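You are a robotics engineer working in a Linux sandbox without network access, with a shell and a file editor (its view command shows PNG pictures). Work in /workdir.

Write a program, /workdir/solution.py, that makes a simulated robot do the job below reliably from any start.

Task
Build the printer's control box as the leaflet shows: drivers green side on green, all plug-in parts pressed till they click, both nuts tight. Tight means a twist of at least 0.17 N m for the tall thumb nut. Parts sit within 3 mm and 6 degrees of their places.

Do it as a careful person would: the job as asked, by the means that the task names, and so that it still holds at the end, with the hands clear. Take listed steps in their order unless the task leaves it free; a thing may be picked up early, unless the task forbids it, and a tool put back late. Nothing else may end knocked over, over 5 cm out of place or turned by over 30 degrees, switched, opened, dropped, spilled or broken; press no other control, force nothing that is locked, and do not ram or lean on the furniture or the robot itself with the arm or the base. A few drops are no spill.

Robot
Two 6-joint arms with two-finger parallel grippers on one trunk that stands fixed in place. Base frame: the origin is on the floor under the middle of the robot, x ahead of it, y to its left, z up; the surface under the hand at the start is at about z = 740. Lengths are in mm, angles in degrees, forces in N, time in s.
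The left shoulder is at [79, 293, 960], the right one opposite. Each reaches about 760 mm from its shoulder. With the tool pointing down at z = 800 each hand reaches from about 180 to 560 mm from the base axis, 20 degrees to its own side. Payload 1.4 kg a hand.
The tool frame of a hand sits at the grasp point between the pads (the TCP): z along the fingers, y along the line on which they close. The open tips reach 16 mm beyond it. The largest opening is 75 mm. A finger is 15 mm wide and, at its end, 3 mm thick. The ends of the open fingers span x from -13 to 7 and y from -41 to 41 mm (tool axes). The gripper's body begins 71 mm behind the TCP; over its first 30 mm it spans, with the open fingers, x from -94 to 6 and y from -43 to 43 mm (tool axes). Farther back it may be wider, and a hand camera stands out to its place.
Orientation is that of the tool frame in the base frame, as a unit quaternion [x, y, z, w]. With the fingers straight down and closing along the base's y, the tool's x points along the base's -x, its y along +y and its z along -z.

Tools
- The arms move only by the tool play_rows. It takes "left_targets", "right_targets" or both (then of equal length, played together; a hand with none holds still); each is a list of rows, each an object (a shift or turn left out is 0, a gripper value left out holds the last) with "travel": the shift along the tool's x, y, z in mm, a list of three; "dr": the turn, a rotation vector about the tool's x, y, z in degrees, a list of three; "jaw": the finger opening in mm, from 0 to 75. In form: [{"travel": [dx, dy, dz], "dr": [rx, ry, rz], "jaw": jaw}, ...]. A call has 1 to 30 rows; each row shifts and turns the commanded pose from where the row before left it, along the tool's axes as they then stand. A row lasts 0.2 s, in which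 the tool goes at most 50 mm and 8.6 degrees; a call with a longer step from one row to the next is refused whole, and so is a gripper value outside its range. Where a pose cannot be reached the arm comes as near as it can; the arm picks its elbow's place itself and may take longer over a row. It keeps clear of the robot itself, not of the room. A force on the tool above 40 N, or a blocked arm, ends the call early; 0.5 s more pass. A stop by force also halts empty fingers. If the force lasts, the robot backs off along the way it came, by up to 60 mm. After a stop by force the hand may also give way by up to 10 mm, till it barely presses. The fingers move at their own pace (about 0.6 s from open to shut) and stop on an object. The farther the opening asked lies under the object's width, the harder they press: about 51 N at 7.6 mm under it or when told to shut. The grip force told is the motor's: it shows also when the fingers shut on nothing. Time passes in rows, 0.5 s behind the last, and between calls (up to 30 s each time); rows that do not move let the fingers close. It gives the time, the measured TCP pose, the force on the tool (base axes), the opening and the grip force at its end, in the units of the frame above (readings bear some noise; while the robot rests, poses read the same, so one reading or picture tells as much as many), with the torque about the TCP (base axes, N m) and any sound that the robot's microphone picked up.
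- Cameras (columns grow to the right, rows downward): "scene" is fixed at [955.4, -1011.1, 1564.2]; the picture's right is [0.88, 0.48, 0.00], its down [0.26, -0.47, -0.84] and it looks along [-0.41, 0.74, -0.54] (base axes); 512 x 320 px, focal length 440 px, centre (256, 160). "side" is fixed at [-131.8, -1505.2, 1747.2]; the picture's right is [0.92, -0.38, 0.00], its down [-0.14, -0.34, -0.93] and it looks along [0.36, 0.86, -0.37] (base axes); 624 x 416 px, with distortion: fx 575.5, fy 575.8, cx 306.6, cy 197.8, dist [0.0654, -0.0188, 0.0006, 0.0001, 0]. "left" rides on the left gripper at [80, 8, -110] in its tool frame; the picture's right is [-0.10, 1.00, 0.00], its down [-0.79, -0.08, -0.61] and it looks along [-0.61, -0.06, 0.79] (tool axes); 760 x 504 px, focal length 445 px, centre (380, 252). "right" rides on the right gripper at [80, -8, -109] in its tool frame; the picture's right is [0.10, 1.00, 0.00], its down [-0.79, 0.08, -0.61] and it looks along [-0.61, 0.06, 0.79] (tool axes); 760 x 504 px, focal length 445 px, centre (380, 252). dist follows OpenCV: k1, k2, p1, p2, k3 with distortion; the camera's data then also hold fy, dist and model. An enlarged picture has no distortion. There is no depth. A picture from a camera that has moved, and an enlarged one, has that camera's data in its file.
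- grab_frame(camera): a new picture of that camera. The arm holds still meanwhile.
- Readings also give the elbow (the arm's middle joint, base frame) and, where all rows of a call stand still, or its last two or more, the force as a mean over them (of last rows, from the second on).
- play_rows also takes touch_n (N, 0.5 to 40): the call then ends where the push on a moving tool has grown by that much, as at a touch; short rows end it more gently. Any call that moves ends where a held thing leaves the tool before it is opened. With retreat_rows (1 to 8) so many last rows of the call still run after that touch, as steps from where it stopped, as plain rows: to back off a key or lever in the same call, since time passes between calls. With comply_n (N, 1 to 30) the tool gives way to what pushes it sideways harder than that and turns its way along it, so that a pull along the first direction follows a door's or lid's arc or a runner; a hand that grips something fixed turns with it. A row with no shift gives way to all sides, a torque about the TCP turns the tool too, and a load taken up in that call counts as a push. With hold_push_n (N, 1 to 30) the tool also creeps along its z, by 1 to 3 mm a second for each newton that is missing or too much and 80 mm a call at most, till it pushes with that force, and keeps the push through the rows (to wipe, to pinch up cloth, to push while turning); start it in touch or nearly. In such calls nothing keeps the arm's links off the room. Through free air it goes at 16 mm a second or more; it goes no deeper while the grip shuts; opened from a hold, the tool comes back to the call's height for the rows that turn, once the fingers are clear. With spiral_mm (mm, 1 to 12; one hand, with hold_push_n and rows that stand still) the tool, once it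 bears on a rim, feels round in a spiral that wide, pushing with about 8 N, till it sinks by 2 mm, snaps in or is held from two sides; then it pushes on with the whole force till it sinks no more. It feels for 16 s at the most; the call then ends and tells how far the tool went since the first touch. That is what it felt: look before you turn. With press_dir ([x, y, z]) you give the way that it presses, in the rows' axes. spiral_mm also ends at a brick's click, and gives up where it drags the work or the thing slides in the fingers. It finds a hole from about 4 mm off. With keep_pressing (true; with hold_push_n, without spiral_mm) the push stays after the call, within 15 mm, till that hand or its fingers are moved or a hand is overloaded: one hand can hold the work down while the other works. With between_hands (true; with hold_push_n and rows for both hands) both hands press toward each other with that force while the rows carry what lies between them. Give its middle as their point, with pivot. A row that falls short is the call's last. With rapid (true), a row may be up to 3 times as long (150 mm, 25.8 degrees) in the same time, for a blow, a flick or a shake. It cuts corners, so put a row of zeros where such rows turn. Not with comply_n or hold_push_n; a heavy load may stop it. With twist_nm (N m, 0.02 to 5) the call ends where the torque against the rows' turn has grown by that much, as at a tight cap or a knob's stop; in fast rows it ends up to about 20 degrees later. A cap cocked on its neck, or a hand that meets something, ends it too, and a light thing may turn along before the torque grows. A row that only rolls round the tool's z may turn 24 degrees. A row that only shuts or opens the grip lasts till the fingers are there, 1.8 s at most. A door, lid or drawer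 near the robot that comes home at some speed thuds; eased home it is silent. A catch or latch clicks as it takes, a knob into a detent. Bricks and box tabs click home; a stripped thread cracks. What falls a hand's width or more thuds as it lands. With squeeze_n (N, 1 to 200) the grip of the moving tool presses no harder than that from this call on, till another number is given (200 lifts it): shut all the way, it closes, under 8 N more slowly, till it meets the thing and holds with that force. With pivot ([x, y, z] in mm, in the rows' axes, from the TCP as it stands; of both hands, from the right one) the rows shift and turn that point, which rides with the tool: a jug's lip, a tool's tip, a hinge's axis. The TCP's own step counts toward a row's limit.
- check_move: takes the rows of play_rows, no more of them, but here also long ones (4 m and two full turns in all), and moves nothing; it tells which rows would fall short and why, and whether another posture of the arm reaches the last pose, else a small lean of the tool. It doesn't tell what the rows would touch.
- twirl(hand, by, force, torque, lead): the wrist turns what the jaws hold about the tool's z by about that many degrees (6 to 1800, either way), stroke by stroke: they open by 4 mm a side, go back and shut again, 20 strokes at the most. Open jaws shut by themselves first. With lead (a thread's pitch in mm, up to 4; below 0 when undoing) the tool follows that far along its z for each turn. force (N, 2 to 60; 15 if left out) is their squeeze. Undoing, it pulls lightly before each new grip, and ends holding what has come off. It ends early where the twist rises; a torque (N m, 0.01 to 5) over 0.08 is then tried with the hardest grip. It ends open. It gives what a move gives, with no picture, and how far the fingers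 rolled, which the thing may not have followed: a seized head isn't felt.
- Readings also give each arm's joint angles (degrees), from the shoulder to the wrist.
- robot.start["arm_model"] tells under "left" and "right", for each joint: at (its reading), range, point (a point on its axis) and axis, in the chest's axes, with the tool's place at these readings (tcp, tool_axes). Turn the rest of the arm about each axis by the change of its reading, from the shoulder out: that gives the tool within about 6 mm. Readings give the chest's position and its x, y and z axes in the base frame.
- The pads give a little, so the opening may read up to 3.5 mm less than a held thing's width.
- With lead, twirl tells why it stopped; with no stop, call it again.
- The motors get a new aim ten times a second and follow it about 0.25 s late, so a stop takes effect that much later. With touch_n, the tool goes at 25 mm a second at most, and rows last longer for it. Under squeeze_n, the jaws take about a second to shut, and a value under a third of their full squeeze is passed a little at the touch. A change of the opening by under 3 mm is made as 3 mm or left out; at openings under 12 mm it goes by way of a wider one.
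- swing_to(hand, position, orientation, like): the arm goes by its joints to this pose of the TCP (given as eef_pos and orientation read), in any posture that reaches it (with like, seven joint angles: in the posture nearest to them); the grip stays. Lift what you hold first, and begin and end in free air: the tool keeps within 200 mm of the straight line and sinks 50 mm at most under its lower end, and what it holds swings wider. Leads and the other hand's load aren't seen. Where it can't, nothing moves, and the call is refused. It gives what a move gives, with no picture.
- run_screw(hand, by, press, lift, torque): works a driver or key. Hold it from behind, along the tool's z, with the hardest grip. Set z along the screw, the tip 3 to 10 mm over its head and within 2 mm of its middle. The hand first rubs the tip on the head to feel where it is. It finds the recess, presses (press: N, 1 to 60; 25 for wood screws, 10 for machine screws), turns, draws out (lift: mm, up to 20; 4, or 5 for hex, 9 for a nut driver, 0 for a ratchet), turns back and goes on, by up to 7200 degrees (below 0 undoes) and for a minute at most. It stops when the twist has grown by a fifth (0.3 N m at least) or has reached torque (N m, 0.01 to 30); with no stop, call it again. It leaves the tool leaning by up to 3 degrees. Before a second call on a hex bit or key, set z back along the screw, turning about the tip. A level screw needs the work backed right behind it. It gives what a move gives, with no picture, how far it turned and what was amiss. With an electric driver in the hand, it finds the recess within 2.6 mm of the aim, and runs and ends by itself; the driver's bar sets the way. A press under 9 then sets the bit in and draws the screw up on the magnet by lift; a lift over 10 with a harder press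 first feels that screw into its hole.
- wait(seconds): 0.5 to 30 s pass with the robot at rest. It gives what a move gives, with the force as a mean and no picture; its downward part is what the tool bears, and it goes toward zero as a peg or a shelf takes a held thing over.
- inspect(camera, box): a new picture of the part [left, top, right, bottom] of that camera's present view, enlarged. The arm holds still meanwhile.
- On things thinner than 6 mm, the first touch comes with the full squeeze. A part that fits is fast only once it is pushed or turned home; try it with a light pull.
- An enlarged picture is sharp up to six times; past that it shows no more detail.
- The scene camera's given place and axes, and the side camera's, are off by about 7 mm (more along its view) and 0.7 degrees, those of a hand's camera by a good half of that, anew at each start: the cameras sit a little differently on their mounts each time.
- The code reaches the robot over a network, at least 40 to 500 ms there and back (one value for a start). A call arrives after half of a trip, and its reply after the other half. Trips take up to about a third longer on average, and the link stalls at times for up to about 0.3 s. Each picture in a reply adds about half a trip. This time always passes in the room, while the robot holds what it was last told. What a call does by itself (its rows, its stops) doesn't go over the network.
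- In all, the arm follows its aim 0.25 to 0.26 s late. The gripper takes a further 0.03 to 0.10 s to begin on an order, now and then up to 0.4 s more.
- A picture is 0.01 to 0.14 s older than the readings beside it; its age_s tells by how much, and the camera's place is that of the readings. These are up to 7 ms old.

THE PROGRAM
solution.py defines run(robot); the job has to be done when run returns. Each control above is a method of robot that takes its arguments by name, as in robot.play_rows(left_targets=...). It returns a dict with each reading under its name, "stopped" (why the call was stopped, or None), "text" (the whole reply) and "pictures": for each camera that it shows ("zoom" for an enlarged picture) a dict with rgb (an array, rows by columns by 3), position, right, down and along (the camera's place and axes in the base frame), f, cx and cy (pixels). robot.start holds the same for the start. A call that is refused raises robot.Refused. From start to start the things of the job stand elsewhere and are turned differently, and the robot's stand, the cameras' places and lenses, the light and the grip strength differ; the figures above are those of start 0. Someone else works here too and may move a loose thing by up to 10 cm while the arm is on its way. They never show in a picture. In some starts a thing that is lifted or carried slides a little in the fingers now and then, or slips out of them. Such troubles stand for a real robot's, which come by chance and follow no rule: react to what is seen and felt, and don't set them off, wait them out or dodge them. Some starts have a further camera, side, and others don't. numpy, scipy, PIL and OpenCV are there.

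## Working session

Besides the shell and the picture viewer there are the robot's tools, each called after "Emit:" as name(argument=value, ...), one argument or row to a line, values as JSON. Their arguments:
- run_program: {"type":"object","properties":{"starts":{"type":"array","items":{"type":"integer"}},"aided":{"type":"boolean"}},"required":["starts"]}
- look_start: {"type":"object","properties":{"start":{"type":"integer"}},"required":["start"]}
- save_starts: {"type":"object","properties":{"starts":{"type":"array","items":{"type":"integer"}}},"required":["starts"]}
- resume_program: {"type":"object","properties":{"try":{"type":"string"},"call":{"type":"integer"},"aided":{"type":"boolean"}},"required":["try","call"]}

Start 0 reads:
time_s: 0.0
left_eef_pos: [352.5, 174.5, 957.5]
left_orientation: [0.003, 1.0, -0.001, -0.003]
left_contact_force: [-0.3, 0.1, -0.3]
left_ft_torque: [0.03, -0.01, 0.03]
left_grip_width: 75.0
left_grasp_force: 0.0
left_joint angles: [20.4, 19.5, 0.0, 86.7, 74.0, 89.8, 20.0]
left_elbow: [161.9, 261.9, 1208.9]
right_eef_pos: [258.3, -466.5, 981.9]
right_orientation: [0.003, 1.0, -0.005, -0.001]
right_contact_force: [0.5, 0.2, 0.4]
right_ft_torque: [0.01, 0.01, 0.0]
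right_grip_width: 75.0
right_grasp_force: 0.1
right_joint angles: [-34.2, 4.5, 0.0, 99.5, 75.7, 90.6, -33.9]
right_elbow: [94.0, -323.1, 1222.9]
chest position: [-0.3, -0.0, 960.1]
chest axes: [[1.0, 0.0, 0.0], [0.0, 1.0, 0.0], [0.0, 0.0, 1.0]]
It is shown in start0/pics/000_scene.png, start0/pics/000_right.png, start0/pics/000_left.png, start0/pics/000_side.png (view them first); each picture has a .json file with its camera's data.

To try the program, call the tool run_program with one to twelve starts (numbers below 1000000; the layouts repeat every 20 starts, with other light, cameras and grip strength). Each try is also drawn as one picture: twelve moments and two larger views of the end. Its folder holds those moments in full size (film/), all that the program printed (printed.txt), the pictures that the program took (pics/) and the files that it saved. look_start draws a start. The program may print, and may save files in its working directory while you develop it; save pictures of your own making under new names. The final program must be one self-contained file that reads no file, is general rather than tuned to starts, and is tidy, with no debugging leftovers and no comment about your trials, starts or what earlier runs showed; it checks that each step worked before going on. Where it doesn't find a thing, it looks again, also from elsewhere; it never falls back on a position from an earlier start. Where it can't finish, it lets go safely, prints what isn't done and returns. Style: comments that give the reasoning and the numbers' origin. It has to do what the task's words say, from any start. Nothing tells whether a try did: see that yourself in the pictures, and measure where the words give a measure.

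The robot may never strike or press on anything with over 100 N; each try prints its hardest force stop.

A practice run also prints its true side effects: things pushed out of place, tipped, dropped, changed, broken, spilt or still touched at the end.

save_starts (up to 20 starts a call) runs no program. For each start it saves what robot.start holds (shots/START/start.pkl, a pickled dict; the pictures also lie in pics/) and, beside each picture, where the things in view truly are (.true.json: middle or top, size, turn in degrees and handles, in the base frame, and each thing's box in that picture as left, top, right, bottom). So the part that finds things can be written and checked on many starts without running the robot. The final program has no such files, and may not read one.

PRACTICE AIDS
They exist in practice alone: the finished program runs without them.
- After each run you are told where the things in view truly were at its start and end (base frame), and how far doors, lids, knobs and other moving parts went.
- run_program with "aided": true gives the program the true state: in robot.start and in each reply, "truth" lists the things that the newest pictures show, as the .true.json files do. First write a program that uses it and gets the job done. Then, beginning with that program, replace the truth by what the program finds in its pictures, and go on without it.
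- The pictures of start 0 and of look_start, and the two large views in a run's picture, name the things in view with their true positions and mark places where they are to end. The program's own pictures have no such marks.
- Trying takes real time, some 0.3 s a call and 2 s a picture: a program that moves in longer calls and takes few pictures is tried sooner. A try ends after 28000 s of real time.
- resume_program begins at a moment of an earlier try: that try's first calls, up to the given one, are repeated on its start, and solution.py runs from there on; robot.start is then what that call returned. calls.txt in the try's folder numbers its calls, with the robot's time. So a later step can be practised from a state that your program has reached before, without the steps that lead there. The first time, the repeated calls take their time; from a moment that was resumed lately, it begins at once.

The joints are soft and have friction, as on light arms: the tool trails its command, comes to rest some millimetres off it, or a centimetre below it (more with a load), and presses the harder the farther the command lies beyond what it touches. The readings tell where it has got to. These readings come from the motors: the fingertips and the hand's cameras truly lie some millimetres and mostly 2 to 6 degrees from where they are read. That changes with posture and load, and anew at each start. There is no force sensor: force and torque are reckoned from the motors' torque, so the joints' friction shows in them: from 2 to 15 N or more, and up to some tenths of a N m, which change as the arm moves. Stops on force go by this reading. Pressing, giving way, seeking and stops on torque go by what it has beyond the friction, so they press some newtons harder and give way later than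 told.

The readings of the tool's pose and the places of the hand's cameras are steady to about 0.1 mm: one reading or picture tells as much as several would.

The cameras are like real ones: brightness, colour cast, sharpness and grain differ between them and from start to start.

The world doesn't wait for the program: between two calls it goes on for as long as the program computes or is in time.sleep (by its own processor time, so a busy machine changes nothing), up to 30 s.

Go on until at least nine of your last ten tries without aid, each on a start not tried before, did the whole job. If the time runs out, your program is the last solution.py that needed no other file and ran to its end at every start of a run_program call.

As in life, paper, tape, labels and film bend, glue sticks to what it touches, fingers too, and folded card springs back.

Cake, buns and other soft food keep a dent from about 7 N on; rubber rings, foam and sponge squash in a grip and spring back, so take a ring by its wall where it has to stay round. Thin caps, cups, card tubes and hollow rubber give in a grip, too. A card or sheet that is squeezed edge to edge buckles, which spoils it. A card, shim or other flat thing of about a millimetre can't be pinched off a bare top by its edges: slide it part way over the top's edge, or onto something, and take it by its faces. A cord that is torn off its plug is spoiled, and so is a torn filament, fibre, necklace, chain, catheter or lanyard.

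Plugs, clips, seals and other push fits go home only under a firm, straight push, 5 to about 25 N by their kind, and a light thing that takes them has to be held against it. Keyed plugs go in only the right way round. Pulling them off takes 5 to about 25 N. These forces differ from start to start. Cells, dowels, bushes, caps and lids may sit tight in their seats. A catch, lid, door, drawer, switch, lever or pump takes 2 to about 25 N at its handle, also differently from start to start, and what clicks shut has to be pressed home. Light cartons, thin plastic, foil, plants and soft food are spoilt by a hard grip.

```bash
cd /workdir; ls -laR . | head -50; for f in start0/pics/*.json; do echo $f; cat $f; echo; done; nproc; free -g; python3 -V
```

```text
.:
total 16
drwxr-xr-x  4 agent agent 4096 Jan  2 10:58 .
drwxr-xr-x 22 root  root  4096 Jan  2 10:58 ..
drwxr-xr-x  2 agent agent 4096 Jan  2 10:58 pics
drwxr-xr-x  3 agent agent 4096 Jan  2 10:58 start0

./pics:
total 8
drwxr-xr-x 2 agent agent 4096 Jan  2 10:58 .
drwxr-xr-x 4 agent agent 4096 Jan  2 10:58 ..

./start0:
total 12
drwxr-xr-x 3 agent agent 4096 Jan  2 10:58 .
drwxr-xr-x 4 agent agent 4096 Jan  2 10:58 ..
drwxr-xr-x 2 agent agent 4096 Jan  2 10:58 pics

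./start0/pics:
total 1688
drwxr-xr-x 2 agent agent   4096 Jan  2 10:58 .
drwxr-xr-x 3 agent agent   4096 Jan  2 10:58 ..
-rw-r--r-- 1 agent agent    197 Jan  1  1970 000_left.json
-rw-r--r-- 1 agent agent 558577 Jan  1  1970 000_left.png
-rw-r--r-- 1 agent agent    197 Jan  1  1970 000_right.json
-rw-r--r-- 1 agent agent 427916 Jan  1  1970 000_right.png
-rw-r--r-- 1 agent agent    195 Jan  1  1970 000_scene.json
-rw-r--r-- 1 agent agent 267380 Jan  1  1970 000_scene.png
-rw-r--r-- 1 agent agent    275 Jan  1  1970 000_side.json
-rw-r--r-- 1 agent agent 438813 Jan  1  1970 000_side.png
start0/pics/000_left.json
{"position": [272.5, 182.8, 1066.4], "right": [0.1022, 0.9947, -0.0028], "down": [0.7904, -0.0795, 0.6074], "along": [0.604, -0.0642, -0.7944], "f": 445.3, "cx": 380.0, "cy": 252.0, "age_s": 0.026}
start0/pics/000_right.json
{"position": [179.1, -472.5, 1091.8], "right": [-0.0935, 0.9956, -0.0113], "down": [0.7882, 0.081, 0.6101], "along": [0.6083, 0.0482, -0.7923], "f": 445.3, "cx": 380.0, "cy": 252.0, "age_s": 0.028}
start0/pics/000_scene.json
{"position": [955.4, -1011.1, 1564.2], "right": [0.8767, 0.481, 0.0], "down": [0.2574, -0.4692, -0.8447], "along": [-0.4064, 0.7406, -0.5352], "f": 439.6, "cx": 256.0, "cy": 160.0, "age_s": 0.03}
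start0/pics/000_side.json
{"position": [-131.8, -1505.2, 1747.2], "right": [0.923, -0.3847, 0.0], "down": [-0.1422, -0.3412, -0.9292], "along": [0.3575, 0.8577, -0.3697], "f": 575.5, "cx": 306.6, "cy": 197.8, "fy": 575.8, "dist": [0.0654, -0.0188, 0.0006, 0.0001, 0], "model": "radial", "age_s": 0.02}
2
               total        used        free      shared  buff/cache   available
Mem:               3           0           3           0           0           3
Swap:              0           0           0
Python 3.13.15
```

View /workdir/start0/pics/000_scene.png

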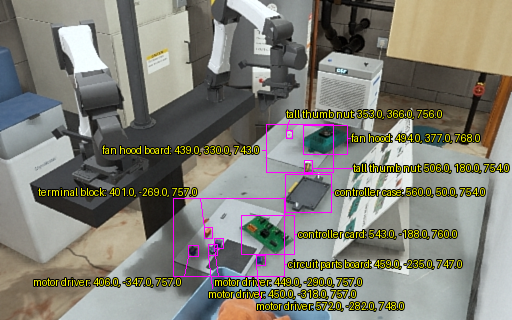

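View /workdir/start0/pics/000_right.png

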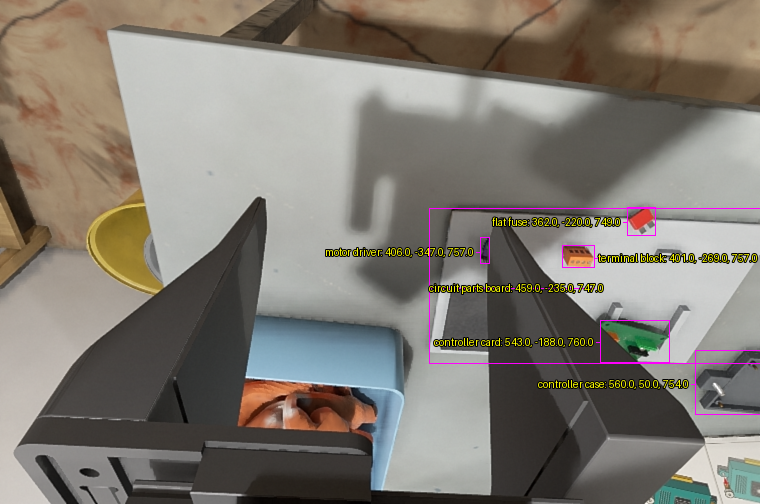

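View /workdir/start0/pics/000_left.png

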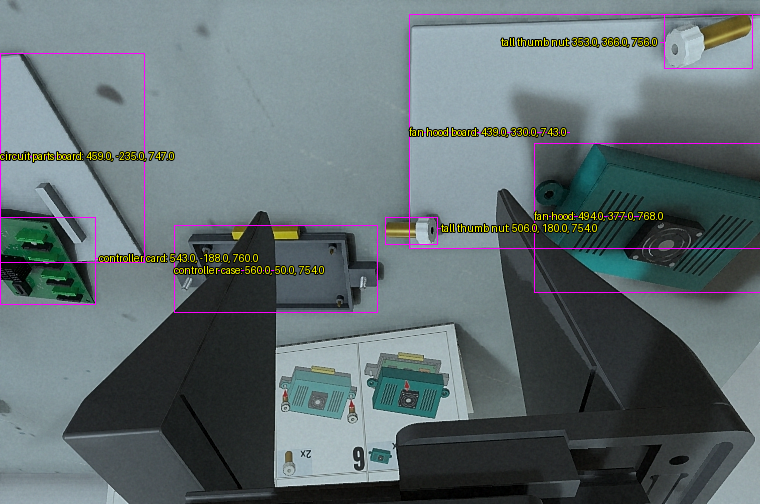

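View /workdir/start0/pics/000_side.png

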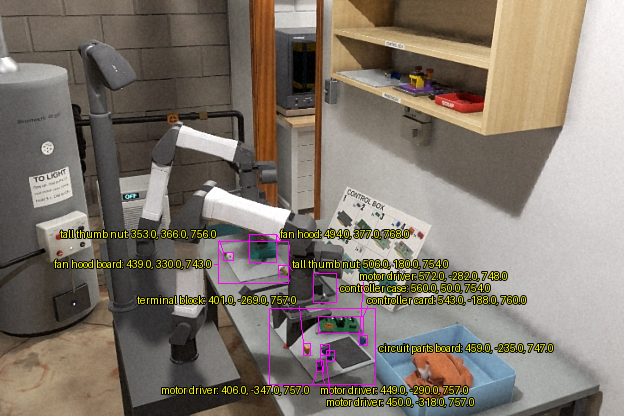

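Emit:
save_starts(
  starts=[0,1,2,3,4,5,6,7,8,9,10,11,12,13,14,15,16,17,18,19],
)

```text
shots/0: start.pkl, pics/000_scene.true.json, pics/000_right.true.json, pics/000_left.true.json, pics/000_side.true.json
shots/1: start.pkl, pics/000_scene.true.json, pics/000_right.true.json, pics/000_left.true.json, pics/000_side.true.json
shots/2: start.pkl, pics/000_scene.true.json, pics/000_right.true.json, pics/000_left.true.json, pics/000_side.true.json
shots/3: start.pkl, pics/000_scene.true.json, pics/000_right.true.json, pics/000_left.true.json, pics/000_side.true.json
shots/4: start.pkl, pics/000_scene.true.json, pics/000_right.true.json, pics/000_left.true.json, pics/000_side.true.json
shots/5: start.pkl, pics/000_scene.true.json, pics/000_right.true.json, pics/000_left.true.json, pics/000_side.true.json
shots/6: start.pkl, pics/000_scene.true.json, pics/000_right.true.json, pics/000_left.true.json, pics/000_side.true.json
shots/7: start.pkl, pics/000_scene.true.json, pics/000_right.true.json, pics/000_left.true.json, pics/000_side.true.json
shots/8: start.pkl, pics/000_scene.true.json, pics/000_right.true.json, pics/000_left.true.json, pics/000_side.true.json
shots/9: start.pkl, pics/000_scene.true.json, pics/000_right.true.json, pics/000_left.true.json, pics/000_side.true.json
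shots/10: start.pkl, pics/000_scene.true.json, pics/000_right.true.json, pics/000_left.true.json, pics/000_side.true.json
shots/11: start.pkl, pics/000_scene.true.json, pics/000_right.true.json, pics/000_left.true.json, pics/000_side.true.json
shots/12: start.pkl, pics/000_scene.true.json, pics/000_right.true.json, pics/000_left.true.json, pics/000_side.true.json
shots/13: start.pkl, pics/000_scene.true.json, pics/000_right.true.json, pics/000_left.true.json, pics/000_side.true.json
shots/14: start.pkl, pics/000_scene.true.json, pics/000_right.true.json, pics/000_left.true.json, pics/000_side.true.json
shots/15: start.pkl, pics/000_scene.true.json, pics/000_right.true.json, pics/000_left.true.json
shots/16: start.pkl, pics/000_scene.true.json, pics/000_right.true.json, pics/000_left.true.json, pics/000_side.true.json
shots/17: start.pkl, pics/000_scene.true.json, pics/000_right.true.json, pics/000_left.true.json, pics/000_side.true.json
shots/18: start.pkl, pics/000_scene.true.json, pics/000_right.true.json, pics/000_left.true.json, pics/000_side.true.json
shots/19: start.pkl, pics/000_scene.true.json, pics/000_right.true.json, pics/000_left.true.json, pics/000_side.true.json
```

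```bash
cd /workdir; ls -R shots/0; cat shots/0/pics/000_scene.true.json; echo; python3 -c "
import pickle
d=pickle.load(open('shots/0/start.pkl','rb'))
for k,v in d.items():
    if k=='pictures':
        for c,p in v.items(): print(c,{a:(b if a!='rgb' else b.shape) for a,b in p.items()})
    else: print(repr(k),':',v)
"; pip list 2>/dev/null
```

```text
shots/0:
pics
start.pkl

shots/0/pics:
000_left.json
000_left.png
000_left.true.json
000_right.json
000_right.png
000_right.true.json
000_scene.json
000_scene.png
000_scene.true.json
000_side.json
000_side.png
000_side.true.json
{"time_s": 0.0, "things": [{"name": "controller case", "centre": [560.0, 50.0, 754.0], "size": [196.0, 105.0, 29.0], "yaw": -90.0, "tilt": 0, "foot_top_z": [740.0, 769.0], "box": [285, 174, 331, 212]}, {"name": "controller card", "centre": [543.0, -188.0, 760.0], "size": [128.0, 80.0, 18.0], "yaw": -13.0, "tilt": 9, "foot_top_z": [740.0, 780.0], "box": [241, 215, 294, 254]}, {"name": "fan hood", "centre": [494.0, 377.0, 768.0], "size": [194.0, 96.0, 45.0], "yaw": -105.0, "tilt": 0, "foot_top_z": [746.0, 791.0], "box": [303, 125, 347, 154]}, {"name": "motor driver", "centre": [449.0, -290.0, 757.0], "size": [16.0, 20.0, 23.0], "yaw": -75.0, "tilt": 180, "foot_top_z": [746.0, 769.0], "box": [214, 238, 223, 248]}, {"name": "motor driver", "centre": [406.0, -347.0, 757.0], "size": [16.0, 20.0, 23.0], "yaw": -7.0, "tilt": 180, "foot_top_z": [746.0, 769.0], "box": [188, 245, 198, 256]}, {"name": "motor driver", "centre": [450.0, -318.0, 757.0], "size": [16.0, 20.0, 23.0], "yaw": 61.0, "tilt": 180, "foot_top_z": [746.0, 769.0], "box": [208, 244, 217, 255]}, {"name": "motor driver", "centre": [572.0, -282.0, 748.0], "size": [16.0, 20.0, 23.0], "yaw": -150.0, "tilt": 96, "foot_top_z": [739.0, 757.0], "box":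 [256, 255, 265, 265]}, {"name": "flat fuse", "centre": [362.0, -220.0, 749.0], "size": [19.0, 5.0, 19.0], "yaw": -52.0, "tilt": 114, "foot_top_z": [740.0, 758.0]}, {"name": "terminal block", "centre": [401.0, -269.0, 757.0], "size": [22.0, 11.0, 22.0], "yaw": -86.0, "tilt": 0, "foot_top_z": [746.0, 767.0], "box": [204, 227, 212, 238]}, {"name": "tall thumb nut", "centre": [506.0, 180.0, 754.0], "size": [24.0, 24.0, 42.0], "yaw": -73.0, "tilt": 70, "foot_top_z": [735.0, 772.0], "box": [304, 160, 312, 173]}, {"name": "tall thumb nut", "centre": [353.0, 366.0, 756.0], "size": [24.0, 24.0, 42.0], "yaw": 106.0, "tilt": 81, "foot_top_z": [741.0, 771.0], "box": [286, 130, 292, 138]}, {"name": "fan hood board", "centre": [439.0, 330.0, 743.0], "size": [300.0, 190.0, 6.0], "yaw": -90.0, "tilt": 0, "foot_top_z": [740.0, 746.0], "box": [266, 124, 333, 172]}, {"name": "circuit parts board", "centre": [459.0, -235.0, 747.0], "size": [300.0, 190.0, 15.0], "yaw": -86.0, "tilt": 0, "foot_top_z": [740.0, 755.0], "box": [173, 198, 284, 276]}]}
'stopped' : None
'text' : time_s: 0.0
left_eef_pos: [352.5, 174.5, 957.5]
left_orientation: [0.003, 1.0, -0.001, -0.003]
left_contact_force: [-0.3, 0.1, -0.3]
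left_ft_torque: [0.03, -0.01, 0.03]
left_grip_width: 75.0
left_grasp_force: 0.0
left_joint angles: [20.4, 19.5, 0.0, 86.7, 74.0, 89.8, 20.0]
left_elbow: [161.9, 261.9, 1208.9]
right_eef_pos: [258.3, -466.5, 981.9]
right_orientation: [0.003, 1.0, -0.005, -0.001]
right_contact_force: [0.5, 0.2, 0.4]
right_ft_torque: [0.01, 0.01, 0.0]
right_grip_width: 75.0
right_grasp_force: 0.1
right_joint angles: [-34.2, 4.5, 0.0, 99.5, 75.7, 90.6, -33.9]
right_elbow: [94.0, -323.1, 1222.9]
chest position: [-0.3, -0.0, 960.1]
chest axes: [[1.0, 0.0, 0.0], [0.0, 1.0, 0.0], [0.0, 0.0, 1.0]]
'time_s' : 0.0
'left_eef_pos' : [352.5, 174.5, 957.5]
'left_orientation' : [0.003, 1.0, -0.001, -0.003]
'left_contact_force' : [-0.3, 0.1, -0.3]
'left_ft_torque' : [0.03, -0.01, 0.03]
'left_grip_width' : 75.0
'left_grasp_force' : 0.0
'left_joint angles' : [20.4, 19.5, 0.0, 86.7, 74.0, 89.8, 20.0]
'left_elbow' : [161.9, 261.9, 1208.9]
'right_eef_pos' : [258.3, -466.5, 981.9]
'right_orientation' : [0.003, 1.0, -0.005, -0.001]
'right_contact_force' : [0.5, 0.2, 0.4]
'right_ft_torque' : [0.01, 0.01, 0.0]
'right_grip_width' : 75.0
'right_grasp_force' : 0.1
'right_joint angles' : [-34.2, 4.5, 0.0, 99.5, 75.7, 90.6, -33.9]
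'right_elbow' : [94.0, -323.1, 1222.9]
'chest position' : [-0.3, -0.0, 960.1]
'chest axes' : [[1.0, 0.0, 0.0], [0.0, 1.0, 0.0], [0.0, 0.0, 1.0]]
scene {'position': array([  955.4, -1011.1,  1564.2]), 'right': array([0.8767, 0.481 , 0.    ]), 'down': array([ 0.2574, -0.4692, -0.8447]), 'along': array([-0.4064,  0.7406, -0.5352]), 'f': 439.6, 'cx': 256.0, 'cy': 160.0, 'age_s': 0.03, 'rgb': (320, 512, 3)}
right {'position': array([ 179.1, -472.5, 1091.8]), 'right': array([-0.0935,  0.9956, -0.0113]), 'down': array([0.7882, 0.081 , 0.6101]), 'along': array([ 0.6083,  0.0482, -0.7923]), 'f': 445.3, 'cx': 380.0, 'cy': 252.0, 'age_s': 0.028, 'rgb': (504, 760, 3)}
left {'position': array([ 272.5,  182.8, 1066.4]), 'right': array([ 0.1022,  0.9947, -0.0028]), 'down': array([ 0.7904, -0.0795,  0.6074]), 'along': array([ 0.604 , -0.0642, -0.7944]), 'f': 445.3, 'cx': 380.0, 'cy': 252.0, 'age_s': 0.026, 'rgb': (504, 760, 3)}
side {'position': array([ -131.8, -1505.2,  1747.2]), 'right': array([ 0.923 , -0.3847,  0.    ]), 'down': array([-0.1422, -0.3412, -0.9292]), 'along': array([ 0.3575,  0.8577, -0.3697]), 'f': 575.5, 'cx': 306.6, 'cy': 197.8, 'fy': 575.8, 'dist': array([ 0.0654, -0.0188,  0.0006,  0.0001,  0.    ]), 'model': 'radial', 'age_s': 0.02, 'rgb': (416, 624, 3)}
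'arm_model' : {'left': {'at': [20.39, 19.55, 0.01, 86.74, 74.01, 89.8, 20.04], 'range': [[-148.0, 173.0], [-88.0, 118.0], [0.0, 0.0], [2.0, 175.0], [-88.0, 88.0], [2.0, 178.0], [-118.0, 118.0]], 'point': [[60.0, 300.0, -40.9], [78.7, 293.0, 0.0], [78.7, 293.0, 0.0], [161.5, 262.2, 248.8], [397.7, 174.4, 237.7], [434.4, 160.8, 163.4], [397.2, 174.5, 128.4]], 'axis': [[0.0, 0.0, -1.0], [0.3484, 0.9374, 0.0], [0.0, 0.0, 0.0], [0.3484, 0.9374, 0.0], [0.3484, 0.9374, 0.0], [0.9373, -0.3484, -0.0052], [0.0061, 0.0015, 1.0]], 'slides': [False, False, False, False, False, False, False], 'tcp': [352.4, 174.6, -2.4], 'tool_axes': [[-1.0, 0.0061, 0.0061], [0.0061, 1.0, -0.0016], [-0.0061, -0.0015, -1.0]]}, 'right': {'at': [-34.24, 4.46, 0.0, 99.54, 75.72, 90.57, -33.95], 'range': [[-148.0, 173.0], [-88.0, 118.0], [0.0, 0.0], [2.0, 175.0], [-88.0, 88.0], [2.0, 178.0], [-118.0, 118.0]], 'point': [[60.0, -300.0, -40.9], [76.5, -311.2, 0.0], [76.5, -311.2, 0.0], [93.5, -322.8, 263.2], [302.0, -464.7, 262.2], [335.0, -487.1, 188.4], [302.3, -465.3, 152.9]], 'axis': [[0.0, 0.0, 1.0], [0.5626, 0.8267, 0.0], [0.0, 0.0, 0.0], [0.5626, 0.8267, 0.0], [0.5626, 0.8267, 0.0], [-0.8267, 0.5626, -0.0049], [-0.0015, -0.0109, -0.9999]], 'slides': [False, False, False, False, False, False, False], 'tcp': [258.1, -466.5, 21.9], 'tool_axes': [[-1.0, 0.0051, 0.0014], [0.0051, 0.9999, -0.0109], [-0.0015, -0.0109, -0.9999]]}}
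```

```bash
cd /workdir; python3 -c "
import json,pickle
for s in range(20):
    d=json.load(open(f'shots/{s}/pics/000_scene.true.json'))
    st=pickle.load(open(f'shots/{s}/start.pkl','rb'))
    print('---',s, st['left_eef_pos'], st['right_eef_pos'], st['chest position'], st['pictures']['scene']['position'], st['pictures']['left']['f'], st['pictures']['right']['f'])
    for t in d['things']:
        print('  ',t['name'].ljust(22),t['centre'],t['size'],t['yaw'],t['tilt'],t['foot_top_z'], {k:v for k,v in t.items() if k not in('name','centre','size','yaw','tilt','foot_top_z','box')} or '')
" > all.txt; head -150 all.txt; python3 -c "import numpy,scipy,cv2,PIL;print(numpy.__version__,scipy.__version__,cv2.__version__,PIL.__version__)"; python3 -c "import torch" ; python3 -c "import sklearn"; python3 -c "import matplotlib"; which gcc cc g++
```

```text
--- 0 [352.5, 174.5, 957.5] [258.3, -466.5, 981.9] [-0.3, -0.0, 960.1] [  955.4 -1011.1  1564.2] 445.3 445.3
   controller case        [560.0, 50.0, 754.0] [196.0, 105.0, 29.0] -90.0 0 [740.0, 769.0] 
   controller card        [543.0, -188.0, 760.0] [128.0, 80.0, 18.0] -13.0 9 [740.0, 780.0] 
   fan hood               [494.0, 377.0, 768.0] [194.0, 96.0, 45.0] -105.0 0 [746.0, 791.0] 
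   motor driver           [449.0, -290.0, 757.0] [16.0, 20.0, 23.0] -75.0 180 [746.0, 769.0] 
   motor driver           [406.0, -347.0, 757.0] [16.0, 20.0, 23.0] -7.0 180 [746.0, 769.0] 
   motor driver           [450.0, -318.0, 757.0] [16.0, 20.0, 23.0] 61.0 180 [746.0, 769.0] 
   motor driver           [572.0, -282.0, 748.0] [16.0, 20.0, 23.0] -150.0 96 [739.0, 757.0] 
   flat fuse              [362.0, -220.0, 749.0] [19.0, 5.0, 19.0] -52.0 114 [740.0, 758.0] 
   terminal block         [401.0, -269.0, 757.0] [22.0, 11.0, 22.0] -86.0 0 [746.0, 767.0] 
   tall thumb nut         [506.0, 180.0, 754.0] [24.0, 24.0, 42.0] -73.0 70 [735.0, 772.0] 
   tall thumb nut         [353.0, 366.0, 756.0] [24.0, 24.0, 42.0] 106.0 81 [741.0, 771.0] 
   fan hood board         [439.0, 330.0, 743.0] [300.0, 190.0, 6.0] -90.0 0 [740.0, 746.0] 
   circuit parts board    [459.0, -235.0, 747.0] [300.0, 190.0, 15.0] -86.0 0 [740.0, 755.0] 
--- 1 [290.7, 165.7, 1012.6] [266.1, -461.0, 957.8] [0.0, 0.0, 959.8] [ 743.2 -625.8 2335.7] 445.3 445.3
   controller case        [533.0, 95.0, 754.0] [196.0, 105.0, 29.0] 83.0 0 [740.0, 769.0] 
   controller card        [558.0, -97.0, 759.0] [128.0, 80.0, 18.0] -170.0 8 [740.0, 778.0] 
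   fan hood               [476.0, 491.0, 768.0] [194.0, 96.0, 45.0] 131.0 0 [746.0, 791.0] 
   motor driver           [416.0, -279.0, 754.0] [16.0, 20.0, 23.0] -150.0 96 [745.0, 763.0] 
   motor driver           [432.0, -310.0, 754.0] [16.0, 20.0, 23.0] 79.0 96 [745.0, 763.0] 
   motor driver           [500.0, -238.0, 758.0] [16.0, 20.0, 23.0] -147.0 96 [749.0, 767.0] 
   motor driver           [416.0, -222.0, 754.0] [16.0, 20.0, 23.0] -168.0 96 [745.0, 763.0] 
   flat fuse              [509.0, -336.0, 745.0] [19.0, 5.0, 19.0] 12.0 107 [740.0, 750.0] 
   terminal block         [570.0, -310.0, 745.0] [22.0, 11.0, 22.0] -15.0 90 [740.0, 751.0] 
   tall thumb nut         [469.0, 335.0, 756.0] [24.0, 24.0, 42.0] -82.0 81 [741.0, 771.0] 
   tall thumb nut         [435.0, 254.0, 756.0] [24.0, 24.0, 42.0] 26.0 81 [741.0, 771.0] 
   fan hood board         [438.0, 378.0, 743.0] [300.0, 190.0, 6.0] -92.0 0 [740.0, 746.0] 
   circuit parts board    [460.0, -180.0, 747.0] [300.0, 190.0, 15.0] -90.0 0 [740.0, 755.0] 
2.3.5 1.16.1 4.12.0 12.3.0Traceback (most recent call last):
  File "<string>", line 8, in <module>
    print('  ',t['name'].ljust(22),t['centre'],t['size'],t['yaw'],t['tilt'],t['foot_top_z'], {k:v for k,v in t.items() if k not in('name','centre','size','yaw','tilt','foot_top_z','box')} or '')
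                                               ~^^^^^^^^
KeyError: 'size'
Traceback (most recent call last):
  File "<string>", line 1, in <module>
    import torch
ModuleNotFoundError: No module named 'torch'
Traceback (most recent call last):
  File "<string>", line 1, in <module>
    import sklearn
ModuleNotFoundError: No module named 'sklearn'
Traceback (most recent call last):
  File "<string>", line 1, in <module>
    import matplotlib
ModuleNotFoundError: No module named 'matplotlib'
which: no gcc in (/usr/local/sbin:/usr/local/bin:/usr/sbin:/usr/bin:/sbin:/bin)
which: no cc in (/usr/local/sbin:/usr/local/bin:/usr/sbin:/usr/bin:/sbin:/bin)
which: no g++ in (/usr/local/sbin:/usr/local/bin:/usr/sbin:/usr/bin:/sbin:/bin)
```

```bash
cd /workdir; mkdir -p v; python3 -c "
from PIL import Image
for k in range(2):
    W=Image.new('RGB',(512*3,320*4))
    for i in range(12):
        s=k*12+i
        if s>=20: break
        W.paste(Image.open(f'shots/{s}/pics/000_scene.png'),((i%3)*512,(i//3)*320))
    W.save(f'v/scenes{k}.png')
"
```

```text
(no output)
```

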